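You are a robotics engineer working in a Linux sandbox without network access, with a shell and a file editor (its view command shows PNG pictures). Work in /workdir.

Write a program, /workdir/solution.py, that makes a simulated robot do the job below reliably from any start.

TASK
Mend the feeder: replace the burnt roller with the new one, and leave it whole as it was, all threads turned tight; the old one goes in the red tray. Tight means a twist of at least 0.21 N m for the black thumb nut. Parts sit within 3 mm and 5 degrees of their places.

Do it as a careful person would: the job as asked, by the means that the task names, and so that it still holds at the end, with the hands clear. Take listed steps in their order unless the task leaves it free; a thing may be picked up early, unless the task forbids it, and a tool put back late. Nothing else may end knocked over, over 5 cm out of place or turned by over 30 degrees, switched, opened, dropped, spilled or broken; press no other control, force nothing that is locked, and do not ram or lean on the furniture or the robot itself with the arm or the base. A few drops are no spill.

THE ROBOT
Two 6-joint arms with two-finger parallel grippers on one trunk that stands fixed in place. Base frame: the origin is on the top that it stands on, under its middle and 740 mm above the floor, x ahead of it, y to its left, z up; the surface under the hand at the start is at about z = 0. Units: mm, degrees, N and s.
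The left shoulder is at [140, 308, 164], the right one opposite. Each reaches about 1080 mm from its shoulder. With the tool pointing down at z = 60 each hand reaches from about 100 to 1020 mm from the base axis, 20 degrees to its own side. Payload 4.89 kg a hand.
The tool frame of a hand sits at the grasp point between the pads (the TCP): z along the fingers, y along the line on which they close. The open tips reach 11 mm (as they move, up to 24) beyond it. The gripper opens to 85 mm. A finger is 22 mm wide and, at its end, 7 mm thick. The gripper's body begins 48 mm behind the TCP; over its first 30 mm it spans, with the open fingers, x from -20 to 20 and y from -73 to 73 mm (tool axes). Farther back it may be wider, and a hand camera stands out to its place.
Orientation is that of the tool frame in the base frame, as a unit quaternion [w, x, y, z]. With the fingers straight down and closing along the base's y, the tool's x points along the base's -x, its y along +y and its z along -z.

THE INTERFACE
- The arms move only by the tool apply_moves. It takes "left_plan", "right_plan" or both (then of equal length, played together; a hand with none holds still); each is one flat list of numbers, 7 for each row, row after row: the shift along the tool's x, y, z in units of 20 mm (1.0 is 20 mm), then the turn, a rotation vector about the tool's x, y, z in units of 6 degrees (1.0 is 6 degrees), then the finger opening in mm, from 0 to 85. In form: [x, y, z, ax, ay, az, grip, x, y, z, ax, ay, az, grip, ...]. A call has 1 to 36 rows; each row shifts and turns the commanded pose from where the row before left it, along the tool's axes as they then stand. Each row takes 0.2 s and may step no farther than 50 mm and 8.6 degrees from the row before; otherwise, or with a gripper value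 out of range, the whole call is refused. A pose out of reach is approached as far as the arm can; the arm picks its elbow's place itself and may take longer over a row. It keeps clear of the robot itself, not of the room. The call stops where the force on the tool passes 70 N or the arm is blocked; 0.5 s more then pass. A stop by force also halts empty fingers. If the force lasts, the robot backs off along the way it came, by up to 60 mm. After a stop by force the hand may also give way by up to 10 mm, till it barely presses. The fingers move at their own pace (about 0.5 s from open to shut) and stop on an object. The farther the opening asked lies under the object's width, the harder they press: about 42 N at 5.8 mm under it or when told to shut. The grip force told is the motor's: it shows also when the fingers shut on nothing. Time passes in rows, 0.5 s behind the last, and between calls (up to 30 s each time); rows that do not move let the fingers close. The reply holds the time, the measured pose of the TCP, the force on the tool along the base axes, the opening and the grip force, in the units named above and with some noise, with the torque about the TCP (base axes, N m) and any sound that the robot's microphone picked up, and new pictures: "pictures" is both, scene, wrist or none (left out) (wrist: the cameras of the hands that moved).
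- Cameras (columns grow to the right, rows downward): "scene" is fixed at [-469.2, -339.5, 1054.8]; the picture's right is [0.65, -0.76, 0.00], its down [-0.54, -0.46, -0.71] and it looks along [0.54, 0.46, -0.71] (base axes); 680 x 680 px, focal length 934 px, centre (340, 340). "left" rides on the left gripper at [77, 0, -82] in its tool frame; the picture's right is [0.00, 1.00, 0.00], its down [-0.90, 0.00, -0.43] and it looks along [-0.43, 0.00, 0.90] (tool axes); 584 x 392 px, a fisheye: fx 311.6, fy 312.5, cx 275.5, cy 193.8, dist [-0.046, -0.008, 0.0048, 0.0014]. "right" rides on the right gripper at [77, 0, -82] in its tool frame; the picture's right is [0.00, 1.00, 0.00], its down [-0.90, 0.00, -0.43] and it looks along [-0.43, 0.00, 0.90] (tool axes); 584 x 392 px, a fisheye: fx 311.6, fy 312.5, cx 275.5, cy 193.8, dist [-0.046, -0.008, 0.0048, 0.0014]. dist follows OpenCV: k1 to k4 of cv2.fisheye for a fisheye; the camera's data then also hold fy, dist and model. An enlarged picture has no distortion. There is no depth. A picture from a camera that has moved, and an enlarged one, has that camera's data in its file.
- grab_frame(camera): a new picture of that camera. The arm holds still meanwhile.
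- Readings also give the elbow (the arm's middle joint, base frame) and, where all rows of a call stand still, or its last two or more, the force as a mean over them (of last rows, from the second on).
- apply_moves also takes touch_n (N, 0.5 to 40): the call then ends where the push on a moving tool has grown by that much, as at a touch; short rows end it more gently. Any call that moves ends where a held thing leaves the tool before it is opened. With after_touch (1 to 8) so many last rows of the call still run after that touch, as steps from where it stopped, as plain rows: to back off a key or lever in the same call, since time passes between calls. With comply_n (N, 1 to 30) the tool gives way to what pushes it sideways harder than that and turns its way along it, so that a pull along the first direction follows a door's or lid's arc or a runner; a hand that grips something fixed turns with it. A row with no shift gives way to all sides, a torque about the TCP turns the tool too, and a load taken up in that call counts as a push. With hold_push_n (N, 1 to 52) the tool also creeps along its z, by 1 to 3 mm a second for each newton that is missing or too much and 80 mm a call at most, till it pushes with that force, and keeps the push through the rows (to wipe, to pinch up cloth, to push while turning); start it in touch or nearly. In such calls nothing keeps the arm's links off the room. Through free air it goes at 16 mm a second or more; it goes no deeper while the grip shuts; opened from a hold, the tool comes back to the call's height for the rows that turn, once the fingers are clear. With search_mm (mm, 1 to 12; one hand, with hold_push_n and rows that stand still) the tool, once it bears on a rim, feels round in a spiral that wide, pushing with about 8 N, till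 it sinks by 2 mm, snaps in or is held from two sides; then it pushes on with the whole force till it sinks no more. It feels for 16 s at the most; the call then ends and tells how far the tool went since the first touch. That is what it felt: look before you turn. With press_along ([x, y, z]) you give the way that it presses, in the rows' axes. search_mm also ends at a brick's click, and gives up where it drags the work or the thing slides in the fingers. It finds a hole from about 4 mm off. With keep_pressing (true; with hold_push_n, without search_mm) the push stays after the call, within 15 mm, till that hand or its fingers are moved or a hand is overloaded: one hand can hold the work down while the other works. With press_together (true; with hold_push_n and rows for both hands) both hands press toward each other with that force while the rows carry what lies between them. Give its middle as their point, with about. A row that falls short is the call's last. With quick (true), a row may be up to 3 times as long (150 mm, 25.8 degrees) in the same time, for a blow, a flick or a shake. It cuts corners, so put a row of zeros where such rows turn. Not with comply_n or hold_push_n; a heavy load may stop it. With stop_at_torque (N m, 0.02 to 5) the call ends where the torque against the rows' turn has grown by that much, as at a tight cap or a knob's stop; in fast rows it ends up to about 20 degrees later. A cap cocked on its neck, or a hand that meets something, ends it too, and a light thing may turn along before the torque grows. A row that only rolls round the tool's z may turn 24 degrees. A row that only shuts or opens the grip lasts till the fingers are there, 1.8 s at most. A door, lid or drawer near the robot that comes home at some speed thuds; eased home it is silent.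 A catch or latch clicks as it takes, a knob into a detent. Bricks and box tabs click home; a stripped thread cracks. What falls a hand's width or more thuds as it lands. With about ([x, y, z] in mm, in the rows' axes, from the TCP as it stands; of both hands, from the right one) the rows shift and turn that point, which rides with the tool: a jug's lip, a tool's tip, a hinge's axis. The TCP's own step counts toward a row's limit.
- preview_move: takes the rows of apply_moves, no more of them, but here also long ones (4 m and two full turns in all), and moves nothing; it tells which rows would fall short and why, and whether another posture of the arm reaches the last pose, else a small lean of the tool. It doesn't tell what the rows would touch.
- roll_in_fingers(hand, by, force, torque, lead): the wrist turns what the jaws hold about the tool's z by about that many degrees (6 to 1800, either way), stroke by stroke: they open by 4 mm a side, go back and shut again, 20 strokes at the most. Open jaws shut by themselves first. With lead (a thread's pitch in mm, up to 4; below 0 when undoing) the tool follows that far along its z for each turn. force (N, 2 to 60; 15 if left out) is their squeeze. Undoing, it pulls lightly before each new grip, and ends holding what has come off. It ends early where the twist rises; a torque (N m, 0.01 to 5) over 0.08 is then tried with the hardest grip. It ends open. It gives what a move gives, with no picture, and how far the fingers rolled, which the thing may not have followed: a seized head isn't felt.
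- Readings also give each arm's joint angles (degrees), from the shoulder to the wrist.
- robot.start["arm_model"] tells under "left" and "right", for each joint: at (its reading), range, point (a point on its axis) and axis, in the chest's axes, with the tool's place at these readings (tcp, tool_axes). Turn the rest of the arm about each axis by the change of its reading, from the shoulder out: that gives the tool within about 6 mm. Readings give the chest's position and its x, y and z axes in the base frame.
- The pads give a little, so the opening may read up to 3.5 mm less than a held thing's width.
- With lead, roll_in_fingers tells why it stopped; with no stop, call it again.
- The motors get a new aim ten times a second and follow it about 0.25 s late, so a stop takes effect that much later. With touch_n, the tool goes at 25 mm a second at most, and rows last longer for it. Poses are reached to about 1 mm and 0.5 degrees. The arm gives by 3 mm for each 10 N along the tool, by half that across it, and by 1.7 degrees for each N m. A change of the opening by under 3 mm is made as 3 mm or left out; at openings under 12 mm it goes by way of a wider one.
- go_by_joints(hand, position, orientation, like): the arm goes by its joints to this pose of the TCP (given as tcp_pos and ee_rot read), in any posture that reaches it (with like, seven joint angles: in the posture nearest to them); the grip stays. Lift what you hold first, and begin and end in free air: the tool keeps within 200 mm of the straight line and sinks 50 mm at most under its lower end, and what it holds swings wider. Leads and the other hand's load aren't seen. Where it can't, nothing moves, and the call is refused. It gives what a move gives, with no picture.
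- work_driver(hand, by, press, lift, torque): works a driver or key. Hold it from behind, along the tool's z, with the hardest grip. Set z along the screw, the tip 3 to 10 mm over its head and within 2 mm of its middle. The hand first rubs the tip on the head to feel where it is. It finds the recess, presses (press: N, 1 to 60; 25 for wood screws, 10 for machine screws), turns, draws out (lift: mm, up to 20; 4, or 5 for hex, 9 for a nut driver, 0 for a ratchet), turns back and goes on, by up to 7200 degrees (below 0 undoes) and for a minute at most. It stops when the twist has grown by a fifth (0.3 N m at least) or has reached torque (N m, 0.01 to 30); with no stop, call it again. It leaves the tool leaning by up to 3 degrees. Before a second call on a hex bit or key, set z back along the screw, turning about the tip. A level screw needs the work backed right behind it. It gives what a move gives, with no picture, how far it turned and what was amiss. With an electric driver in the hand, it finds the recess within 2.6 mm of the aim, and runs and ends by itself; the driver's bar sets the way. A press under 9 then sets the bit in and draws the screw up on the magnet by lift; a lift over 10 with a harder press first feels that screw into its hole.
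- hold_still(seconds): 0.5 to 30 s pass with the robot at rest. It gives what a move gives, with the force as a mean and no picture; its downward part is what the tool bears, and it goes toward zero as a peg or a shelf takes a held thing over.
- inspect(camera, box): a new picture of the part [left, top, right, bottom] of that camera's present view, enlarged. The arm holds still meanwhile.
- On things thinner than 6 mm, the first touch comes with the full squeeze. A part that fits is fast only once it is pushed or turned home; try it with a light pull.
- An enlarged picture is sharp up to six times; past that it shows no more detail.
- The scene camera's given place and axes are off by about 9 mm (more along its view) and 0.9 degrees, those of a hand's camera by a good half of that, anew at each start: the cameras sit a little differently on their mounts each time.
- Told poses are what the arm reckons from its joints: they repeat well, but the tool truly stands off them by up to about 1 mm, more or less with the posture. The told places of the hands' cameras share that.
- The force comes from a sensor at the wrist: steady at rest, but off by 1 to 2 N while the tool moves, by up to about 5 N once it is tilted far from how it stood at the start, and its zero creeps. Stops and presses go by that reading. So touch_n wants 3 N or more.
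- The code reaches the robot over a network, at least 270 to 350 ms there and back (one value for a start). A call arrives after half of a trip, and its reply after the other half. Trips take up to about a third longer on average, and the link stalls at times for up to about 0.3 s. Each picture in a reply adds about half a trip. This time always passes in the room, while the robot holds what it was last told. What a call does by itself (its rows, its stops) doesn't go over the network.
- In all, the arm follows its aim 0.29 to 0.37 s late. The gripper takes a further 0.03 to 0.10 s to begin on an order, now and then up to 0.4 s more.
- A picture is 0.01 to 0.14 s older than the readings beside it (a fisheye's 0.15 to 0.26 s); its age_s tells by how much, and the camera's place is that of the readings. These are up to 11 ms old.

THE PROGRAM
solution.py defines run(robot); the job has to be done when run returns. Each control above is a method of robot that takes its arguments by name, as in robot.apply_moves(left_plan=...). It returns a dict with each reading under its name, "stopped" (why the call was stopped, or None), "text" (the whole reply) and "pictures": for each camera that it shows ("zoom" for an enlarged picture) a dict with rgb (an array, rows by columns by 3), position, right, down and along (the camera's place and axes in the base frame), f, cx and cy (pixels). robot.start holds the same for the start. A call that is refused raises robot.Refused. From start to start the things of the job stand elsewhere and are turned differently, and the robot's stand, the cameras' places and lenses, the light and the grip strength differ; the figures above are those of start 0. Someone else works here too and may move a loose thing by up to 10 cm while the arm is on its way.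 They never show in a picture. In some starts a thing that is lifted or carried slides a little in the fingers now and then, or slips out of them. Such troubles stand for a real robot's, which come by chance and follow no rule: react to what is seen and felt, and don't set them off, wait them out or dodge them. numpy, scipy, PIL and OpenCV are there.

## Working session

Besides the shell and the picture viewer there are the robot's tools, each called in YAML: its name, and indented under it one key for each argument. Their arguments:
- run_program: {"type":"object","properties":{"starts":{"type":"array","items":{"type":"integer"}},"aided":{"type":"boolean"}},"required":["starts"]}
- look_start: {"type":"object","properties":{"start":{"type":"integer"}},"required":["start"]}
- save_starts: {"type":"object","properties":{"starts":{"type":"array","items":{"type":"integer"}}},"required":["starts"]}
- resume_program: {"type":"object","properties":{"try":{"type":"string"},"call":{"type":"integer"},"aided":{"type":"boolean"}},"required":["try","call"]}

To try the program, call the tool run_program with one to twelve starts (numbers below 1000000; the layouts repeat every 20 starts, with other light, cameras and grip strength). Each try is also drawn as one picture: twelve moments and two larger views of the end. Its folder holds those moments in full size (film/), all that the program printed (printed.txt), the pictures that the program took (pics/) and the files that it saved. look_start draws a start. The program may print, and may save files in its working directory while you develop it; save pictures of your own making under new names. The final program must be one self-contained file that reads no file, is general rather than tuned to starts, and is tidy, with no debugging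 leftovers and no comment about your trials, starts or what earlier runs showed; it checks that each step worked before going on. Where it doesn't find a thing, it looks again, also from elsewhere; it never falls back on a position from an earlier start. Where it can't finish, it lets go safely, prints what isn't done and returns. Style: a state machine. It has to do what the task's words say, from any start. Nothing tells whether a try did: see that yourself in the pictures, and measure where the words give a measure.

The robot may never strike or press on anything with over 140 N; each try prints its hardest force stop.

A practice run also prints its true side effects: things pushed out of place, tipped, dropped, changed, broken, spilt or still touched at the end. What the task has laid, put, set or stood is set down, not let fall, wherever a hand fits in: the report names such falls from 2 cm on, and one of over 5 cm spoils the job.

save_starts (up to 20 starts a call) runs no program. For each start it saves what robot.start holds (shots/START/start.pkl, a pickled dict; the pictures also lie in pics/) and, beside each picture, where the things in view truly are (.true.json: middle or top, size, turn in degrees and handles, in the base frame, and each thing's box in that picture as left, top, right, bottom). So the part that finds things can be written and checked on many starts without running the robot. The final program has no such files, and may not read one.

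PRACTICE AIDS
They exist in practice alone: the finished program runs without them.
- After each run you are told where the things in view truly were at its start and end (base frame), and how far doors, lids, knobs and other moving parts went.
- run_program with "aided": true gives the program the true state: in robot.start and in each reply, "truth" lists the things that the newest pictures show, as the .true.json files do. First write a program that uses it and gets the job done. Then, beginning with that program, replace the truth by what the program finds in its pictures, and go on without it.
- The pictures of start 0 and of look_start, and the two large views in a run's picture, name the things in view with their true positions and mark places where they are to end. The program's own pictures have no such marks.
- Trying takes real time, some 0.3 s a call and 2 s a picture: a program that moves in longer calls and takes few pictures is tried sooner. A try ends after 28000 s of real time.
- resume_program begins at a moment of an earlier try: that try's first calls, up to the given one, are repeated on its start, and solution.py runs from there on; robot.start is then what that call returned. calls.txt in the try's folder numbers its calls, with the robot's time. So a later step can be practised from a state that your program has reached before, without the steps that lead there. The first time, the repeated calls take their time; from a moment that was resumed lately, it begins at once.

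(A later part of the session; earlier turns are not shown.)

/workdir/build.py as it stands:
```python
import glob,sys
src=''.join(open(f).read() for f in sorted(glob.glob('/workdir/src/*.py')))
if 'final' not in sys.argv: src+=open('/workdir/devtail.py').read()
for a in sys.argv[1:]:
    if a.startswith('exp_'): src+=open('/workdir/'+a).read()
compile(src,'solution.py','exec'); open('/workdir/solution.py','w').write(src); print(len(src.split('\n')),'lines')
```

```bash
cd /workdir && python3 build.py final && diff solution.py keep_final_v2.py; grep -n -i "start\|trial\|run [0-9]\|debug\|open(\|truth\|pickle" solution.py | head -30
```

```text
1801 lines
1107,1108d1106
<         if (leaflet := find_leaflet(self.views, self.feeder.pose)) is not None:
<             self.leaflet.pose = leaflet
95:def line(start, goal, stride=30.0):
96:    """Evenly spaced poses from just after start up to goal."""
97:    step, (length, angle) = step_between(start, goal), differences(start, goal)
99:    return [nudged(start, step * k / count) for k in range(1, count + 1)]
102:def helix(start, angle, lead=0.0, stride=22.5):
103:    """Poses that roll round start's z axis and advance along it by lead for each full turn."""
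105:    return [start @ turn(z=part) @ shift(z=lead * part / 360) for part in angle * np.arange(1, count + 1) / count]
459:    def misses(trial):
460:        lens.mount = nudged(first_mount, trial[6:])
461:        placed = nudged(pose, trial[:6])
733:def sweep(side, start, goal, bulge):
751:    first, last = polar(start), polar(goal)
752:    fine = [start, *poses(24)]
779:        self.read(robot.start)
781:        self.camera = View(robot.start["pictures"][name], self.lens, self.pose)
1309:            start = hand.aim
1310:            far = start[2, 3] - PITCH * left / 360 > seat[2, 3] + 0.8
1312:                     for pose in helix(start, left, PITCH, 22.5 if far else 5)]
1314:                left -= (heading(start) - heading(hand.aim) + 10) % 360 - 10
1754:        """Hovers at the start of the longest clear stroke (1 tightens) and returns its angle."""
```

run_program:
  starts: [602,604,607,608,610,613,614,615,616,617,618,619]

```text
start 602: the program ran to its end; ended at 950 s after 387 calls; force stops 0; side effects: none; picture: runs/026_start602/film.png
truly, at the start (base frame, mm): metal drive roller middle [281.0, -253.0, 42.0], turned -45.0 degrees; new roller middle [317.0, -120.0, 24.0], turned -168.0 degrees; brass collar middle [281.0, -253.0, 72.0], turned -45.0 degrees; brass collar middle [313.0, -285.0, 72.0], turned -45.0 degrees; bridge bar middle [297.0, -269.0, 83.0], turned -45.0 degrees; orange guard middle [297.0, -269.0, 100.0], turned -45.0 degrees; blue shaft cap middle [281.0, -253.0, 95.0], turned -45.0 degrees; black thumb nut middle [232.0, -204.0, 100.0], turned -45.0 degrees; black thumb nut middle [362.0, -334.0, 100.0], turned -45.0 degrees; burnt roller middle [313.0, -285.0, 42.0], turned -45.0 degrees; scrap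 top [268.0, -439.0, 4.0], turned -140.0 degrees; leaflet middle [473.0, -13.0, 133.0], turned -36.0 degrees; red tray middle [268.0, -439.0, 18.0], turned -140.0 degrees
truly, at the end (base frame, mm): metal drive roller middle [281.0, -253.0, 42.0], turned -45.0 degrees; new roller middle [313.0, -285.0, 42.0], turned 158.0 degrees; brass collar middle [281.0, -253.0, 72.0], turned -45.0 degrees; brass collar middle [313.0, -284.0, 72.0], turned -69.0 degrees; bridge bar middle [298.0, -269.0, 83.0], turned -45.0 degrees; orange guard middle [297.0, -268.0, 100.0], turned -45.0 degrees; blue shaft cap middle [281.0, -253.0, 95.0], turned -45.0 degrees; black thumb nut middle [232.0, -204.0, 100.0], turned -135.0 degrees; black thumb nut middle [362.0, -334.0, 100.0], turned -162.0 degrees; burnt roller middle [291.0, -432.0, 28.0], turned -80.0 degrees; scrap top [268.0, -439.0, 4.0], turned -140.0 degrees; red tray middle [268.0, -439.0, 18.0], turned -140.0 degrees
The thumb nut is on the table.
The thumb nut is on the table.
The guard is on the table.
The cap is on the table.
The cap is on the table.
The bridge bar is on the table.
The collar is on the table.
The burnt roller is in the red tray.
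The new roller is on the feeder.
The collar is on the feeder.
The bridge bar is on the feeder.
The cap is on the feeder.
The cap is on the feeder.
The guard is on the feeder.
Tightened a thumb nut to 0.31 N m.
The thumb nut is on the feeder.
Tightened a thumb nut to 0.38 N m.
The thumb nut is on the feeder.
The feeder is mended.

start 604: the program ran to its end; ended at 1067 s after 427 calls; force stops 0; side effects: none; picture: runs/026_start604/film.png
truly, at the start (base frame, mm): metal drive roller middle [270.0, -127.0, 42.0], turned -90.0 degrees; new roller middle [392.0, -204.0, 24.0], turned -19.0 degrees; bridge bar middle [270.0, -150.0, 83.0], turned -90.0 degrees; orange guard middle [270.0, -150.0, 100.0], turned -90.0 degrees; black thumb nut middle [270.0, -58.0, 100.0], turned -90.0 degrees; black thumb nut middle [270.0, -242.0, 100.0], turned -90.0 degrees; burnt roller middle [270.0, -172.0, 42.0], turned -90.0 degrees; scrap top [241.0, -371.0, 4.0], turned -72.0 degrees; leaflet middle [577.0, -274.0, 133.0], turned -81.0 degrees
truly, at the end (base frame, mm): metal drive roller middle [270.0, -127.0, 42.0], turned -90.0 degrees; new roller middle [270.0, -173.0, 42.0], turned 23.0 degrees; bridge bar middle [270.0, -150.0, 83.0], turned -90.0 degrees; orange guard middle [270.0, -150.0, 100.0], turned -90.0 degrees; black thumb nut middle [270.0, -58.0, 100.0], turned 63.0 degrees; black thumb nut middle [270.0, -242.0, 100.0], turned -113.0 degrees; burnt roller middle [242.0, -371.0, 28.0], turned -147.0 degrees; scrap top [241.0, -371.0, 4.0], turned -72.0 degrees; red tray middle [241.0, -371.0, 18.0], turned -72.0 degrees; leaflet middle [577.0, -274.0, 133.0], turned -81.0 degrees
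The thumb nut is on the table.
The thumb nut is on the table.
The guard is on the table.
The cap is on the table.
The cap is on the table.
The bridge bar is on the table.
The collar is on the table.
The burnt roller needs another grip to go into the tray.
The burnt roller is in the red tray.
The new roller is on the feeder.
Setback in PICK: the collar is no longer between the fingers.
Setback in PICK: the collar is not where it was seen.
Found the collar on the table.
The collar is on the feeder.
The bridge bar is on the feeder.
The cap is on the feeder.
The cap is on the feeder.
The guard is on the feeder.
Tightened a thumb nut to 0.56 N m.
The thumb nut is on the feeder.
Tightened a thumb nut to 0.33 N m.
The thumb nut is on the feeder.
The feeder is mended.

start 607: the program ran to its end; ended at 1102 s after 420 calls; force stops 0; side effects: none; picture: runs/026_start607/film.png
truly, at the start (base frame, mm): metal drive roller middle [281.0, -253.0, 42.0], turned -45.0 degrees; new roller middle [166.0, -112.0, 24.0], turned -101.0 degrees; brass collar middle [281.0, -253.0, 72.0], turned -45.0 degrees; brass collar middle [313.0, -285.0, 72.0], turned -45.0 degrees; bridge bar middle [297.0, -269.0, 83.0], turned -45.0 degrees; orange guard middle [297.0, -269.0, 100.0], turned -45.0 degrees; blue shaft cap middle [281.0, -253.0, 95.0], turned -45.0 degrees; blue shaft cap middle [313.0, -285.0, 95.0], turned -45.0 degrees; black thumb nut middle [232.0, -204.0, 100.0], turned -45.0 degrees; black thumb nut middle [362.0, -334.0, 100.0], turned -45.0 degrees; burnt roller middle [313.0, -285.0, 42.0], turned -45.0 degrees; scrap top [539.0, -389.0, 4.0], turned -75.0 degrees; leaflet middle [451.0, -8.0, 133.0], turned -56.0 degrees
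truly, at the end (base frame, mm): metal drive roller middle [281.0, -253.0, 42.0], turned -45.0 degrees; new roller middle [313.0, -285.0, 42.0], turned -73.0 degrees; bridge bar middle [297.0, -268.0, 83.0], turned -45.0 degrees; orange guard middle [297.0, -269.0, 100.0], turned -45.0 degrees; black thumb nut middle [232.0, -204.0, 100.0], turned 168.0 degrees; black thumb nut middle [362.0, -334.0, 100.0], turned -169.0 degrees; burnt roller middle [540.0, -392.0, 28.0], turned -1.0 degrees; scrap top [539.0, -389.0, 4.0], turned -75.0 degrees; red tray middle [539.0, -389.0, 18.0], turned -75.0 degrees; leaflet middle [451.0, -8.0, 133.0], turned -56.0 degrees
The thumb nut is on the table.
The thumb nut is on the table.
The guard is on the table.
The cap is on the table.
The cap is on the table.
The bridge bar is on the table.
The collar is on the table.
The burnt roller is in the red tray.
Setback in PICK: the new roller is no longer between the fingers.
Setback in PICK: the new roller is not where it was seen.
Found the new roller on the table.
The new roller is on the feeder.
The collar is on the feeder.
The bridge bar is on the feeder.
The cap is on the feeder.
The cap is on the feeder.
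The guard is on the feeder.
Tightened a thumb nut to 0.33 N m.
The thumb nut is on the feeder.
Tightened a thumb nut to 0.37 N m.
The thumb nut is on the feeder.
The feeder is mended.

start 608: the program ran to its end; ended at 1043 s after 416 calls; force stops 0; side effects: none; picture: runs/026_start608/film.png
truly, at the start (base frame, mm): metal drive roller middle [281.0, -253.0, 42.0], turned -45.0 degrees; new roller middle [143.0, -162.0, 24.0], turned 127.0 degrees; brass collar middle [281.0, -253.0, 72.0], turned -45.0 degrees; brass collar middle [313.0, -285.0, 72.0], turned -45.0 degrees; bridge bar middle [297.0, -269.0, 83.0], turned -45.0 degrees; orange guard middle [297.0, -269.0, 100.0], turned -45.0 degrees; blue shaft cap middle [281.0, -253.0, 95.0], turned -45.0 degrees; blue shaft cap middle [313.0, -285.0, 95.0], turned -45.0 degrees; black thumb nut middle [232.0, -204.0, 100.0], turned -45.0 degrees; black thumb nut middle [362.0, -334.0, 100.0], turned -45.0 degrees; burnt roller middle [313.0, -285.0, 42.0], turned -45.0 degrees; scrap top [295.0, -463.0, 4.0], turned -45.0 degrees; leaflet middle [564.0, -159.0, 133.0], turned -50.0 degrees; red tray middle [295.0, -463.0, 18.0], turned -45.0 degrees
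truly, at the end (base frame, mm): metal drive roller middle [281.0, -253.0, 42.0], turned -45.0 degrees; new roller middle [313.0, -285.0, 42.0], turned 148.0 degrees; brass collar middle [281.0, -253.0, 72.0], turned -45.0 degrees; brass collar middle [313.0, -285.0, 72.0], turned -61.0 degrees; bridge bar middle [297.0, -269.0, 83.0], turned -45.0 degrees; orange guard middle [296.0, -269.0, 100.0], turned -45.0 degrees; blue shaft cap middle [281.0, -253.0, 95.0], turned -28.0 degrees; blue shaft cap middle [313.0, -285.0, 95.0], turned -67.0 degrees; black thumb nut middle [232.0, -204.0, 100.0], turned 41.0 degrees; black thumb nut middle [362.0, -334.0, 100.0], turned 133.0 degrees; burnt roller middle [295.0, -463.0, 28.0], turned -105.0 degrees; scrap top [295.0, -463.0, 4.0], turned -45.0 degrees; red tray middle [295.0, -463.0, 18.0], turned -45.0 degrees
The thumb nut is on the table.
The thumb nut is on the table.
The guard is on the table.
The cap is on the table.
The cap is on the table.
The bridge bar is on the table.
The collar is on the table.
The burnt roller is in the red tray.
The new roller is on the feeder.
The collar is on the feeder.
The bridge bar is on the feeder.
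The cap has slid in the fingers; taking it anew.
The cap is on the feeder.
The cap is on the feeder.
The guard is on the feeder.
Tightened a thumb nut to 0.63 N m.
The thumb nut is on the feeder.
Tightened a thumb nut to 0.39 N m.
The thumb nut is on the feeder.
The feeder is mended.

start 610: the program ran to its end; ended at 956 s after 384 calls; force stops 0; side effects: none; picture: runs/026_start610/film.png
truly, at the start (base frame, mm): metal drive roller middle [270.0, -27.0, 42.0], turned -90.0 degrees; new roller middle [145.0, -45.0, 24.0], turned 137.0 degrees; bridge bar middle [270.0, -50.0, 83.0], turned -90.0 degrees; orange guard middle [270.0, -50.0, 100.0], turned -90.0 degrees; black thumb nut middle [270.0, 42.0, 100.0], turned -90.0 degrees; black thumb nut middle [270.0, -142.0, 100.0], turned -90.0 degrees; burnt roller middle [270.0, -72.0, 42.0], turned -90.0 degrees; scrap top [246.0, -280.0, 4.0], turned -116.0 degrees; leaflet middle [603.0, -142.0, 133.0], turned -93.0 degrees
truly, at the end (base frame, mm): metal drive roller middle [270.0, -27.0, 42.0], turned -90.0 degrees; new roller middle [270.0, -72.0, 42.0], turned 100.0 degrees; bridge bar middle [270.0, -50.0, 83.0], turned -90.0 degrees; orange guard middle [270.0, -51.0, 100.0], turned -90.0 degrees; black thumb nut middle [270.0, 42.0, 100.0], turned 160.0 degrees; black thumb nut middle [270.0, -142.0, 100.0], turned 2.0 degrees; burnt roller middle [246.0, -281.0, 28.0], turned -146.0 degrees; scrap top [246.0, -280.0, 4.0], turned -116.0 degrees; red tray middle [246.0, -280.0, 18.0], turned -116.0 degrees; leaflet middle [603.0, -142.0, 133.0], turned -93.0 degrees
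The thumb nut is on the table.
The thumb nut is on the table.
The guard is on the table.
The cap is on the table.
The cap is on the table.
The bridge bar is on the table.
The collar is on the table.
The burnt roller is in the red tray.
The new roller is on the feeder.
The collar is on the feeder.
The bridge bar is on the feeder.
The cap is on the feeder.
The cap is on the feeder.
The guard is on the feeder.
Tightened a thumb nut to 0.33 N m.
The thumb nut is on the feeder.
Tightened a thumb nut to 0.35 N m.
The thumb nut is on the feeder.
The feeder is mended.

start 613: the program ran to its end; ended at 966 s after 377 calls; force stops 0; side effects: none; picture: runs/026_start613/film.png
truly, at the start (base frame, mm): metal drive roller middle [270.0, 73.0, 42.0], turned -90.0 degrees; new roller middle [140.0, 57.0, 24.0], turned 6.0 degrees; brass collar middle [270.0, 73.0, 72.0], turned -90.0 degrees; brass collar middle [270.0, 28.0, 72.0], turned -90.0 degrees; bridge bar middle [270.0, 50.0, 83.0], turned -90.0 degrees; orange guard middle [270.0, 50.0, 100.0], turned -90.0 degrees; blue shaft cap middle [270.0, 73.0, 95.0], turned -90.0 degrees; blue shaft cap middle [270.0, 28.0, 95.0], turned -90.0 degrees; black thumb nut middle [270.0, 142.0, 100.0], turned -90.0 degrees; black thumb nut middle [270.0, -42.0, 100.0], turned -90.0 degrees; burnt roller middle [270.0, 28.0, 42.0], turned -90.0 degrees; scrap top [296.0, -214.0, 4.0], turned -83.0 degrees; leaflet middle [603.0, -21.0, 133.0], turned -106.0 degrees; red tray middle [296.0, -214.0, 18.0], turned -83.0 degrees
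truly, at the end (base frame, mm): metal drive roller middle [270.0, 73.0, 42.0], turned -90.0 degrees; new roller middle [270.0, 28.0, 42.0], turned 106.0 degrees; brass collar middle [270.0, 28.0, 72.0], turned -90.0 degrees; bridge bar middle [270.0, 50.0, 83.0], turned -90.0 degrees; orange guard middle [270.0, 50.0, 100.0], turned -90.0 degrees; black thumb nut middle [270.0, 142.0, 100.0], turned 170.0 degrees; black thumb nut middle [270.0, -42.0, 100.0], turned -74.0 degrees; burnt roller middle [294.0, -216.0, 28.0], turned 171.0 degrees; scrap top [296.0, -214.0, 4.0], turned -83.0 degrees; red tray middle [296.0, -214.0, 18.0], turned -83.0 degrees; leaflet middle [603.0, -21.0, 133.0], turned -106.0 degrees
The thumb nut is on the table.
The thumb nut is on the table.
The guard is on the table.
The cap is on the table.
The cap is on the table.
The bridge bar is on the table.
The collar is on the table.
The burnt roller is in the red tray.
The new roller is on the feeder.
The collar is on the feeder.
The bridge bar is on the feeder.
The cap is on the feeder.
The cap is on the feeder.
The guard is on the feeder.
Tightened a thumb nut to 0.37 N m.
The thumb nut is on the feeder.
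Tightened a thumb nut to 0.37 N m.
The thumb nut is on the feeder.
The feeder is mended.

start 614: the program ran to its end; ended at 1282 s after 512 calls; force stops 0; side effects: none; picture: runs/026_start614/film.png
truly, at the start (base frame, mm): metal drive roller middle [281.0, -253.0, 42.0], turned -45.0 degrees; new roller middle [138.0, -107.0, 24.0], turned -129.0 degrees; brass collar middle [281.0, -253.0, 72.0], turned -45.0 degrees; brass collar middle [313.0, -285.0, 72.0], turned -45.0 degrees; bridge bar middle [297.0, -269.0, 83.0], turned -45.0 degrees; orange guard middle [297.0, -269.0, 100.0], turned -45.0 degrees; blue shaft cap middle [281.0, -253.0, 95.0], turned -45.0 degrees; black thumb nut middle [232.0, -204.0, 100.0], turned -45.0 degrees; black thumb nut middle [362.0, -334.0, 100.0], turned -45.0 degrees; burnt roller middle [313.0, -285.0, 42.0], turned -45.0 degrees; scrap top [419.0, -462.0, 4.0], turned -38.0 degrees; leaflet middle [496.0, -79.0, 133.0], turned -31.0 degrees; red tray middle [419.0, -462.0, 18.0], turned -38.0 degrees
truly, at the end (base frame, mm): metal drive roller middle [281.0, -253.0, 42.0], turned -45.0 degrees; new roller middle [313.0, -285.0, 42.0], turned -140.0 degrees; brass collar middle [281.0, -253.0, 72.0], turned -45.0 degrees; brass collar middle [313.0, -284.0, 72.0], turned -45.0 degrees; bridge bar middle [298.0, -269.0, 83.0], turned -45.0 degrees; orange guard middle [298.0, -269.0, 100.0], turned -45.0 degrees; blue shaft cap middle [281.0, -253.0, 95.0], turned 31.0 degrees; black thumb nut middle [232.0, -204.0, 100.0], turned 43.0 degrees; black thumb nut middle [362.0, -334.0, 100.0], turned -125.0 degrees; burnt roller middle [419.0, -463.0, 28.0], turned -112.0 degrees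; scrap top [419.0, -462.0, 4.0], turned -38.0 degrees; red tray middle [419.0, -462.0, 18.0], turned -38.0 degrees; leaflet middle [496.0, -79.0, 133.0], turned -31.0 degrees
The thumb nut is on the table.
The thumb nut is on the table.
The guard is on the table.
The cap is on the table.
The cap is on the table.
The bridge bar is on the table.
The collar is on the table.
The burnt roller is in the red tray.
The new roller is on the feeder.
The collar is on the feeder.
The bridge bar is on the feeder.
The cap is on the feeder.
Setback in PICK: the cap is no longer between the fingers.
Setback in PICK: the cap is not where it was seen.
Found the cap lying awkwardly.
Found the cap lying awkwardly.
Found the cap lying awkwardly.
Found the cap lying awkwardly.
Found the cap on the table.
The cap is on the feeder.
The guard is on the feeder.
Tightened a thumb nut to 0.33 N m.
The thumb nut is on the feeder.
Tightened a thumb nut to 0.34 N m.
The thumb nut is on the feeder.
The feeder is mended.

start 615: the program ran to its end; ended at 945 s after 399 calls; force stops 0; side effects: none; picture: runs/026_start615/film.png
truly, at the start (base frame, mm): metal drive roller middle [270.0, 72.0, 42.0], turned -90.0 degrees; new roller middle [255.0, 275.0, 24.0], turned -41.0 degrees; bridge bar middle [270.0, 50.0, 83.0], turned -90.0 degrees; orange guard middle [270.0, 50.0, 100.0], turned -90.0 degrees; black thumb nut middle [270.0, 142.0, 100.0], turned -90.0 degrees; black thumb nut middle [270.0, -42.0, 100.0], turned -90.0 degrees; burnt roller middle [270.0, 28.0, 42.0], turned -90.0 degrees; scrap top [136.0, -91.0, 4.0], turned -58.0 degrees; leaflet middle [666.0, 161.0, 133.0], turned -91.0 degrees
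truly, at the end (base frame, mm): metal drive roller middle [270.0, 72.0, 42.0], turned -90.0 degrees; new roller middle [270.0, 27.0, 42.0], turned -78.0 degrees; brass collar middle [270.0, 72.0, 72.0], turned -90.0 degrees; brass collar middle [270.0, 27.0, 72.0], turned 114.0 degrees; bridge bar middle [270.0, 50.0, 83.0], turned -90.0 degrees; orange guard middle [270.0, 49.0, 100.0], turned -90.0 degrees; blue shaft cap middle [270.0, 72.0, 95.0], turned -90.0 degrees; blue shaft cap middle [270.0, 27.0, 95.0], turned -90.0 degrees; black thumb nut middle [270.0, 142.0, 100.0], turned 173.0 degrees; black thumb nut middle [270.0, -42.0, 100.0], turned -75.0 degrees; burnt roller middle [137.0, -92.0, 28.0], turned -118.0 degrees; scrap top [136.0, -91.0, 4.0], turned -58.0 degrees; red tray middle [136.0, -91.0, 18.0], turned -58.0 degrees
The thumb nut is on the table.
The thumb nut is on the table.
The guard is on the table.
The cap is on the table.
The cap is on the table.
The bridge bar is on the table.
The collar is on the table.
The burnt roller is in the red tray.
The new roller is on the feeder.
Setback in PICK: the collar slipped out of the fingers.
Found the collar on the table.
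The collar is on the feeder.
The bridge bar is on the feeder.
The cap is on the feeder.
The cap is on the feeder.
The guard is on the feeder.
Tightened a thumb nut to 0.39 N m.
The thumb nut is on the feeder.
Tightened a thumb nut to 0.33 N m.
The thumb nut is on the feeder.
The feeder is mended.

start 616: the program ran to its end; ended at 933 s after 379 calls; force stops 0; side effects: none; picture: runs/026_start616/film.png
truly, at the start (base frame, mm): metal drive roller middle [270.0, 72.0, 42.0], turned -90.0 degrees; new roller middle [377.0, 285.0, 24.0], turned 127.0 degrees; brass collar middle [270.0, 72.0, 72.0], turned -90.0 degrees; brass collar middle [270.0, 28.0, 72.0], turned -90.0 degrees; bridge bar middle [270.0, 50.0, 83.0], turned -90.0 degrees; orange guard middle [270.0, 50.0, 100.0], turned -90.0 degrees; blue shaft cap middle [270.0, 73.0, 95.0], turned -90.0 degrees; blue shaft cap middle [270.0, 28.0, 95.0], turned -90.0 degrees; black thumb nut middle [270.0, 142.0, 100.0], turned -90.0 degrees; black thumb nut middle [270.0, -42.0, 100.0], turned -90.0 degrees; burnt roller middle [270.0, 28.0, 42.0], turned -90.0 degrees; leaflet middle [654.0, 145.0, 133.0], turned -85.0 degrees
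truly, at the end (base frame, mm): metal drive roller middle [270.0, 72.0, 42.0], turned -90.0 degrees; new roller middle [270.0, 28.0, 42.0], turned 130.0 degrees; brass collar middle [270.0, 72.0, 72.0], turned -90.0 degrees; brass collar middle [270.0, 28.0, 72.0], turned -106.0 degrees; bridge bar middle [270.0, 50.0, 83.0], turned -90.0 degrees; orange guard middle [271.0, 50.0, 100.0], turned -90.0 degrees; blue shaft cap middle [270.0, 27.0, 95.0], turned -90.0 degrees; black thumb nut middle [270.0, 142.0, 100.0], turned 172.0 degrees; black thumb nut middle [270.0, -42.0, 100.0], turned -77.0 degrees; burnt roller middle [128.0, -86.0, 28.0], turned -168.0 degrees; scrap top [127.0, -83.0, 4.0], turned -109.0 degrees; red tray middle [127.0, -83.0, 18.0], turned -109.0 degrees
The thumb nut is on the table.
The thumb nut is on the table.
The guard is on the table.
The cap is on the table.
The cap is on the table.
The bridge bar is on the table.
The collar is on the table.
The burnt roller is in the red tray.
The new roller is on the feeder.
The collar is on the feeder.
The bridge bar is on the feeder.
The cap is on the feeder.
The cap is on the feeder.
The guard is on the feeder.
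Tightened a thumb nut to 0.40 N m.
The thumb nut is on the feeder.
Tightened a thumb nut to 0.36 N m.
The thumb nut is on the feeder.
The feeder is mended.

start 617: the program ran to its end; ended at 594 s after 230 calls; force stops 0; side effects: none; picture: runs/026_start617/film.png
truly, at the start (base frame, mm): metal drive roller middle [270.0, -227.0, 42.0], turned -90.0 degrees; new roller middle [246.0, 92.0, 24.0], turned -91.0 degrees; bridge bar middle [270.0, -250.0, 83.0], turned -90.0 degrees; orange guard middle [270.0, -250.0, 100.0], turned -90.0 degrees; black thumb nut middle [270.0, -158.0, 100.0], turned -90.0 degrees; black thumb nut middle [270.0, -342.0, 100.0], turned -90.0 degrees; burnt roller middle [270.0, -272.0, 42.0], turned -90.0 degrees; scrap top [270.0, -502.0, 4.0], turned -118.0 degrees; red tray middle [270.0, -502.0, 18.0], turned -118.0 degrees; leaflet middle [536.0, -260.0, 133.0], turned -103.0 degrees
truly, at the end (base frame, mm): metal drive roller middle [270.0, -227.0, 42.0], turned -90.0 degrees; new roller middle [246.0, 92.0, 24.0], turned -91.0 degrees; bridge bar middle [270.0, -250.0, 83.0], turned -90.0 degrees; orange guard middle [270.0, -250.0, 100.0], turned -90.0 degrees; black thumb nut middle [128.0, 359.0, 14.0], turned -57.0 degrees; black thumb nut middle [270.0, -342.0, 100.0], turned -90.0 degrees; burnt roller middle [270.0, -272.0, 42.0], turned -90.0 degrees; scrap top [270.0, -502.0, 4.0], turned -118.0 degrees; red tray middle [270.0, -502.0, 18.0], turned -118.0 degrees
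Setback in PARK: the thumb nut slipped out of the fingers.
Setback in LOCATE: the thumb nut is nowhere to be seen.
Setback in LOCATE: the thumb nut is nowhere to be seen.
Setback in LOCATE: the thumb nut is nowhere to be seen.
Not done: the thumb nut on the table.
Not done: the thumb nut on the table.
Not done: the guard on the table.
Not done: the cap on the table.
Not done: the cap on the table.
Not done: the bridge bar on the table.
Not done: the collar on the table.
Not done: the burnt roller in the red tray.
Not done: the new roller on the feeder.
Not done: the collar on the feeder.
Not done: the bridge bar on the feeder.
Not done: the cap on the feeder.
Not done: the cap on the feeder.
Not done: the guard on the feeder.
Not done: the thumb nut on the feeder.
Not done: the thumb nut on the feeder.

start 618: the program ran to its end; ended at 1358 s after 578 calls; force stops 0; side effects: none; picture: runs/026_start618/film.png
truly, at the start (base frame, mm): metal drive roller middle [140.0, -111.0, 42.0], turned -45.0 degrees; new roller middle [-28.0, -256.0, 24.0], turned 146.0 degrees; brass collar middle [140.0, -111.0, 72.0], turned -45.0 degrees; brass collar middle [171.0, -143.0, 72.0], turned -45.0 degrees; bridge bar middle [156.0, -127.0, 83.0], turned -45.0 degrees; orange guard middle [156.0, -127.0, 100.0], turned -45.0 degrees; blue shaft cap middle [140.0, -111.0, 95.0], turned -45.0 degrees; blue shaft cap middle [171.0, -143.0, 95.0], turned -45.0 degrees; black thumb nut middle [91.0, -62.0, 100.0], turned -45.0 degrees; black thumb nut middle [221.0, -192.0, 100.0], turned -45.0 degrees; burnt roller middle [171.0, -143.0, 42.0], turned -45.0 degrees; scrap top [237.0, -326.0, 4.0], turned -66.0 degrees; leaflet middle [408.0,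 26.0, 133.0], turned -35.0 degrees
truly, at the end (base frame, mm): metal drive roller middle [140.0, -111.0, 42.0], turned -45.0 degrees; new roller middle [172.0, -143.0, 42.0], turned 136.0 degrees; brass collar middle [140.0, -111.0, 72.0], turned -45.0 degrees; brass collar middle [171.0, -143.0, 72.0], turned -39.0 degrees; bridge bar middle [156.0, -128.0, 83.0], turned -45.0 degrees; orange guard middle [155.0, -127.0, 100.0], turned -46.0 degrees; blue shaft cap middle [140.0, -111.0, 95.0], turned -45.0 degrees; blue shaft cap middle [171.0, -143.0, 95.0], turned -27.0 degrees; black thumb nut middle [91.0, -62.0, 100.0], turned 167.0 degrees; black thumb nut middle [221.0, -192.0, 100.0], turned -41.0 degrees; burnt roller middle [236.0, -330.0, 28.0], turned -142.0 degrees; scrap top [237.0, -326.0, 4.0], turned -66.0 degrees; leaflet middle [408.0, 26.0, 133.0], turned -35.0 degrees; red tray middle [237.0, -326.0, 18.0], turned -66.0 degrees
The thumb nut is on the table.
The thumb nut is on the table.
The guard is on the table.
The cap is on the table.
The cap is on the table.
The bridge bar is on the table.
The collar is on the table.
The burnt roller needs another grip to go into the tray.
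The burnt roller is in the red tray.
Setback in PICK: the new roller is no longer between the fingers.
Setback in PICK: the new roller is not where it was seen.
Found the new roller on the table.
The new roller is on the feeder.
The collar is on the feeder.
The bridge bar has slid in the fingers; taking it anew.
The bridge bar is on the feeder.
The cap is on the feeder.
The cap is on the feeder.
The guard is on the feeder.
Tightened a thumb nut to 0.31 N m.
The thumb nut is on the feeder.
Setback in MOUNT: the thumb nut slipped out of the fingers.
Found the thumb nut lying awkwardly.
Setback in RESCUE: the thumb nut slipped out of the fingers.
Found the thumb nut lying awkwardly.
Found the thumb nut lying awkwardly.
Found the thumb nut on the table.
Tightened a thumb nut to 0.35 N m.
The thumb nut is on the feeder.
The feeder is mended.

start 619: the program ran to its end; ended at 1157 s after 489 calls; force stops 0; side effects: none; picture: runs/026_start619/film.png
truly, at the start (base frame, mm): metal drive roller middle [270.0, -27.0, 42.0], turned -90.0 degrees; new roller middle [166.0, 28.0, 24.0], turned 139.0 degrees; brass collar middle [270.0, -27.0, 72.0], turned -90.0 degrees; brass collar middle [270.0, -72.0, 72.0], turned -90.0 degrees; bridge bar middle [270.0, -50.0, 83.0], turned -90.0 degrees; orange guard middle [270.0, -50.0, 100.0], turned -90.0 degrees; blue shaft cap middle [270.0, -27.0, 95.0], turned -90.0 degrees; blue shaft cap middle [270.0, -72.0, 95.0], turned -90.0 degrees; black thumb nut middle [270.0, 42.0, 100.0], turned -90.0 degrees; black thumb nut middle [270.0, -142.0, 100.0], turned -90.0 degrees; burnt roller middle [270.0, -72.0, 42.0], turned -90.0 degrees; scrap top [152.0, -223.0, 4.0], turned -120.0 degrees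; leaflet middle [602.0, -46.0, 133.0], turned -109.0 degrees
truly, at the end (base frame, mm): metal drive roller middle [270.0, -27.0, 42.0], turned -90.0 degrees; new roller middle [270.0, -72.0, 42.0], turned -35.0 degrees; bridge bar middle [270.0, -50.0, 83.0], turned -90.0 degrees; orange guard middle [270.0, -49.0, 100.0], turned -90.0 degrees; black thumb nut middle [270.0, 42.0, 100.0], turned 161.0 degrees; black thumb nut middle [270.0, -142.0, 100.0], turned -86.0 degrees; burnt roller middle [154.0, -204.0, 28.0], turned -59.0 degrees; scrap top [152.0, -223.0, 4.0], turned -120.0 degrees; red tray middle [152.0, -223.0, 18.0], turned -120.0 degrees
The thumb nut is on the table.
The thumb nut is on the table.
The guard is on the table.
The cap is on the table.
The cap is on the table.
The bridge bar is on the table.
The collar is on the table.
The burnt roller is in the red tray.
Setback in PICK: the new roller is no longer between the fingers.
Setback in PICK: the new roller is not where it was seen.
Found the new roller on the table.
The new roller is on the feeder.
The collar is on the feeder.
Setback in PICK: the bridge bar slipped out of the fingers.
Found the bridge bar on the table.
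The bridge bar has slid in the fingers; taking it anew.
The bridge bar has slid in the fingers; taking it anew.
The bridge bar is on the feeder.
The cap is on the feeder.
The cap has slid in the fingers; taking it anew.
The cap is on the feeder.
The guard is on the feeder.
Tightened a thumb nut to 0.40 N m.
The thumb nut is on the feeder.
Tightened a thumb nut to 0.35 N m.
The thumb nut is on the feeder.
The feeder is mended.
```

View /workdir/runs/026_start617/film.png

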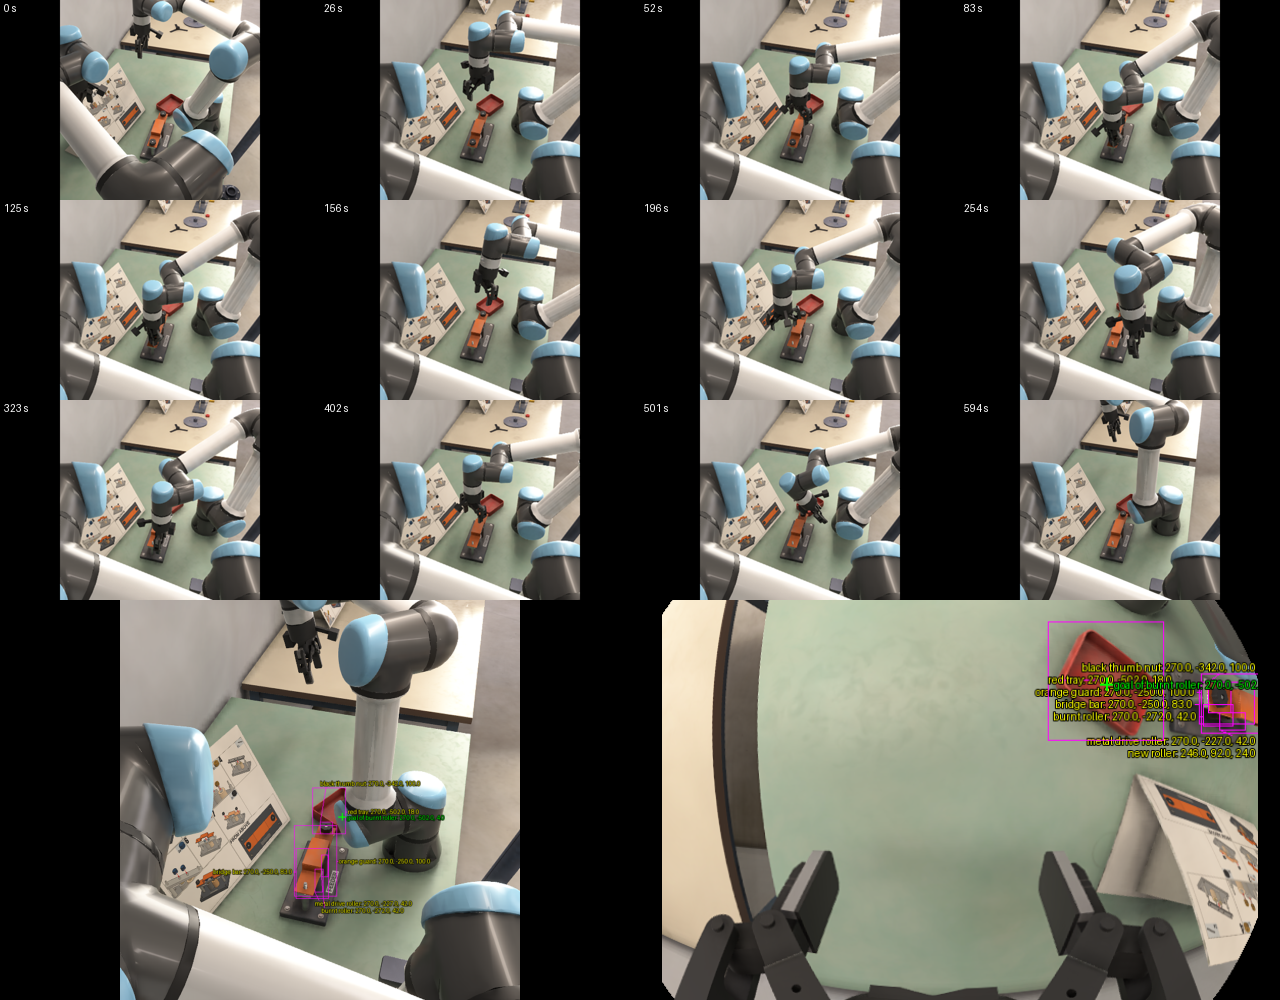

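```bash
cd /workdir && cp solution.py keep_final_v3.py && cp -r src src_v5; ls runs/026_start617; sed -n 1,140p runs/026_start617/calls.txt | cut -c1-170 | sed -n 30,100p
```

```text
calls.txt
film
film.png
pics
printed.txt
solution.py
30 56.7 s apply_moves
31 61.0 s apply_moves
32 62.4 s apply_moves
33 67.0 s apply_moves
34 72.9 s apply_moves
35 77.5 s apply_moves
36 83.3 s apply_moves
37 87.9 s apply_moves
38 93.8 s apply_moves
39 98.4 s apply_moves
40 104.2 s apply_moves
41 108.8 s apply_moves
42 114.7 s apply_moves
43 119.3 s apply_moves
44 125.1 s apply_moves
45 129.7 s apply_moves
46 132.3 s apply_moves
47 132.9 s preview_move
48 136.9 s apply_moves
49 139.4 s apply_moves
50 141.2 s apply_moves
51 141.7 s preview_move
52 144.6 s apply_moves
53 144.9 s grab_frame
54 147.1 s preview_move
55 150.3 s apply_moves
56 150.6 s grab_frame
57 152.1 s preview_move
58 155.7 s apply_moves
59 156.0 s grab_frame
60 157.7 s preview_move
61 162.3 s apply_moves
62 162.6 s inspect
63 163.2 s preview_move
64 171.2 s apply_moves
65 171.6 s inspect
66 178.5 s preview_move
67 184.3 s apply_moves
68 184.7 s inspect
69 185.3 s preview_move
70 188.9 s apply_moves
71 189.3 s inspect
72 189.9 s preview_move
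73 195.7 s apply_moves
74 196.0 s inspect
75 204.0 s preview_move
76 207.4 s apply_moves
77 207.7 s inspect
78 208.4 s preview_move
79 216.4 s apply_moves
80 216.8 s inspect
81 224.3 s preview_move
82 228.3 s apply_moves
83 228.6 s grab_frame
84 230.7 s preview_move
85 235.1 s apply_moves
86 235.4 s grab_frame
87 237.2 s preview_move
88 240.4 s apply_moves
89 240.7 s inspect
90 241.7 s preview_move
91 245.7 s apply_moves
92 246.1 s grab_frame
93 247.9 s preview_move
94 254.5 s apply_moves
95 254.9 s grab_frame
96 256.6 s preview_move
97 260.2 s apply_moves
98 260.6 s grab_frame
99 262.2 s preview_move
100 270.4 s apply_moves
```

```bash
cd /workdir && cat mont.py; cat dev.py; ls runs/026_start617/pics | grep png | tr '\n' ' '; cat ev.py
```

```text
import sys,glob
from PIL import Image, ImageDraw
def mont(fs,cols=3,w=480,out='/workdir/v/a.png'):
    ims=[Image.open(f).convert('RGB') for f in fs]
    ims=[i.resize((w,int(i.height*w/i.width)),Image.LANCZOS) for i in ims]
    rows=[ims[i:i+cols] for i in range(0,len(ims),cols)]
    H=[max(i.height for i in r) for r in rows]
    im=Image.new('RGB',(w*cols,sum(H))); d=ImageDraw.Draw(im); k=0
    for j,r in enumerate(rows):
        for i,a in enumerate(r):
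            im.paste(a,(i*w,sum(H[:j]))); d.text((i*w+3,sum(H[:j])+3),fs[k].split('/')[-1],fill=(255,255,0)); k+=1
    im.save(out)
if __name__=='__main__':
    cols=int(sys.argv[1]); w=int(sys.argv[2]); mont(sys.argv[3:],cols,w)
import pickle,json,numpy as np,cv2,glob,re
from t_top import proj
def truth(s):
    T={}
    for c in ['scene','left','right']:
        for t in json.load(open(f'/workdir/shots/{s%20}/pics/000_{c}.true.json'))['things']: T[t['name']]=t
    return T
def load(run,name): return pickle.load(open(f'/workdir/runs/{run}/{name}.pkl','rb'))
def feeder(s):
    g=truth(s)['orange guard']; c=np.array(g['centre'][:2]); y=g['yaw']
    if y==-45:
        u=np.array([1,-1])/2**.5; v=np.array([1,1])/2**.5; c=u*round(c@u,-1)+v*round(c@v,-1)
    return c,y
def Rz(a):
    a=np.radians(a); return np.array([[np.cos(a),-np.sin(a),0],[np.sin(a),np.cos(a),0],[0,0,1]])
STARTS=[0,1,2,4,5,7,9,11,14,16,17,18]
def grid(tiles,cols,out='/workdir/v/a.png'):
    h=max(t.shape[0] for t in tiles); w=max(t.shape[1] for t in tiles)
    im=np.zeros((h*((len(tiles)+cols-1)//cols),w*cols,3),np.uint8)
    for i,t in enumerate(tiles):
        if t.ndim==2: t=np.repeat(t[...,None],3,2)
        im[i//cols*h:i//cols*h+t.shape[0],i%cols*w:i%cols*w+t.shape[1]]=t
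    cv2.imwrite(out,im[...,::-1])
import types
def module(files=None):
    src=''.join(open(f).read() for f in (files or sorted(glob.glob('/workdir/src/*.py'))))
    m=types.ModuleType('fd'); import sys; sys.modules['fd']=m; exec(compile(src,'fd','exec'),m.__dict__); return m
def mkview(m,d,lens,h):
    st=d['state']; q=st[h+'_ee_rot']; T=m.shift(*st[h+'_tcp_pos']); T[:3,:3]=m.Rotation.from_quat([*q[1:],q[0]]).as_matrix()
    return m.View(d['pic'],lens,T,st[h+'_finger_gap'])
def draw(m,v,solids,blockers=(),size=None,fingers=True):
    im=v.raw.copy()
    P,N=m.outline(v,solids,v.fingers()+list(blockers))
    for p in v.pixels(P): cv2.circle(im,(int(p[0]*8),int(p[1]*8)),4,(0,255,255),-1,cv2.LINE_AA,3)
    if fingers and v.tool is not None:
        c,_=cv2.findContours(np.uint8(v.cover(v.fingers())),cv2.RETR_LIST,cv2.CHAIN_APPROX_NONE); cv2.drawContours(im,c,-1,(255,0,255),1)
    if size: im=cv2.resize(im,None,fx=size/im.shape[1],fy=size/im.shape[1],interpolation=cv2.INTER_AREA)
    return im
def draw(m,v,kind,pose,blockers=(),size=None,fingers=True,im=None):
    im=v.raw.copy() if im is None else im
    P,N,H=m.outline(v,kind,pose,v.fingers()+list(blockers))
    for p in (v.pixels(P) if len(P) else []): cv2.circle(im,(int(p[0]*8),int(p[1]*8)),4,(0,255,255),-1,cv2.LINE_AA,3)
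    if fingers and v.tool is not None:
        c,_=cv2.findContours(np.uint8(v.cover(v.fingers())),cv2.RETR_LIST,cv2.CHAIN_APPROX_NONE); cv2.drawContours(im,c,-1,(255,0,255),1)
    if size: im=cv2.resize(im,None,fx=size/im.shape[1],fy=size/im.shape[1],interpolation=cv2.INTER_AREA)
    return im
def dump(m,f,most=None):
    d=pickle.load(open(f,'rb')); v=m.View.__new__(m.View); v.__dict__.update(d['view']); v.cache={}; v.raw=cv2.imdecode(d['png'],1)
    v.lens=m.Lens(); v.lens.__dict__.update(d['lens'])
    if most:
        k=most/v.scale(d['pose'][:3,3])
        if k<1:
            n=int(v.width*k); k=n/v.width; v.raw=cv2.resize(v.raw,(n,n),interpolation=cv2.INTER_AREA); v.width=v.height=n; v.focal=v.focal*k; v.centre=(v.centre+.5)*k-.5
    K=[k for k in m.__dict__.values() if isinstance(k,m.Kind) and k.name==d['kind']][0]
    return v,K,d['pose0'],d['pose'],d['blockers']
def unpack(m,d):
    v=m.View.__new__(m.View); v.__dict__.update(d['view']); v.cache={}; v.raw=cv2.imdecode(d['png'],1)
    v.lens=m.Lens(); v.lens.__dict__.update(d['lens']); return v
def drops(pat='016_*'):
    for f in sorted(glob.glob(f'/workdir/runs/{pat}/drop*.pkl')):
        d=pickle.load(open(f,'rb')); d['name']=f.split('start')[1].replace('/drop','-').replace('.pkl',''); yield d
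def label(im,t,size=None):
    im=cv2.resize(im,(size,int(size*im.shape[0]/im.shape[1])),interpolation=cv2.INTER_AREA) if size else im.copy()
    cv2.putText(im,t,(2,12),cv2.FONT_HERSHEY_SIMPLEX,0.42,(255,255,0),1,cv2.LINE_AA); return im
000_left.png 000_right.png 000_scene.png 006_left.png 010_right.png 017_right.png 018_zoom.png 022_right.png 023_zoom.png 027_right.png 028_zoom.png 032_right.png 033_zoom.png 037_zoom.png 071_right.png 075_right.png 079_right.png 082_zoom.png 086_zoom.png 090_zoom.png 093_zoom.png 097_zoom.png 101_zoom.png 104_zoom.png 108_right.png 111_right.png 115_zoom.png 118_right.png 122_right.png 125_right.png 130_right.png 133_right.png 139_right.png 142_right.png 146_right.png 149_zoom.png 152_zoom.png 156_zoom.png 159_zoom.png 163_zoom.png 166_zoom.png 169_zoom.png 173_right.png 176_right.png 179_zoom.png 183_zoom.png 186_zoom.png 190_zoom.png 193_right.png 196_right.png 200_right.png 204_right.png 208_right.png 213_right.png 216_right.png 219_right.png 225_zoom.png 228_zoom.png 232_zoom.png 235_zoom.png 238_zoom.png 241_zoom.png 245_zoom.png 248_right.png 251_right.png 254_right.png 258_right.png 261_right.png 265_right.png 268_right.png import sys,re
for r in sys.argv[1:]:
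    print('==',r); last=None; n=0
    for l in open(f'runs/{r}/log.txt'):
        l=l.strip()
        if re.match(r'\d+ t',l): n=l.split()[0]
        if l.startswith('EXAMINE') or (l.startswith('>>>') and not re.match(r'>>> (The .* is (on the|in the)|Not done|Found|Setback in \w+: the .* slipped)',l)):
            l=l.replace('>>> ','').replace(', ',',').replace('Setback in ','').replace('EXAMINE','EX').replace('truth','T').replace('thumb ','').replace('bridge ','')
            if l!=last: print(n,l[:150])
            last=l
```

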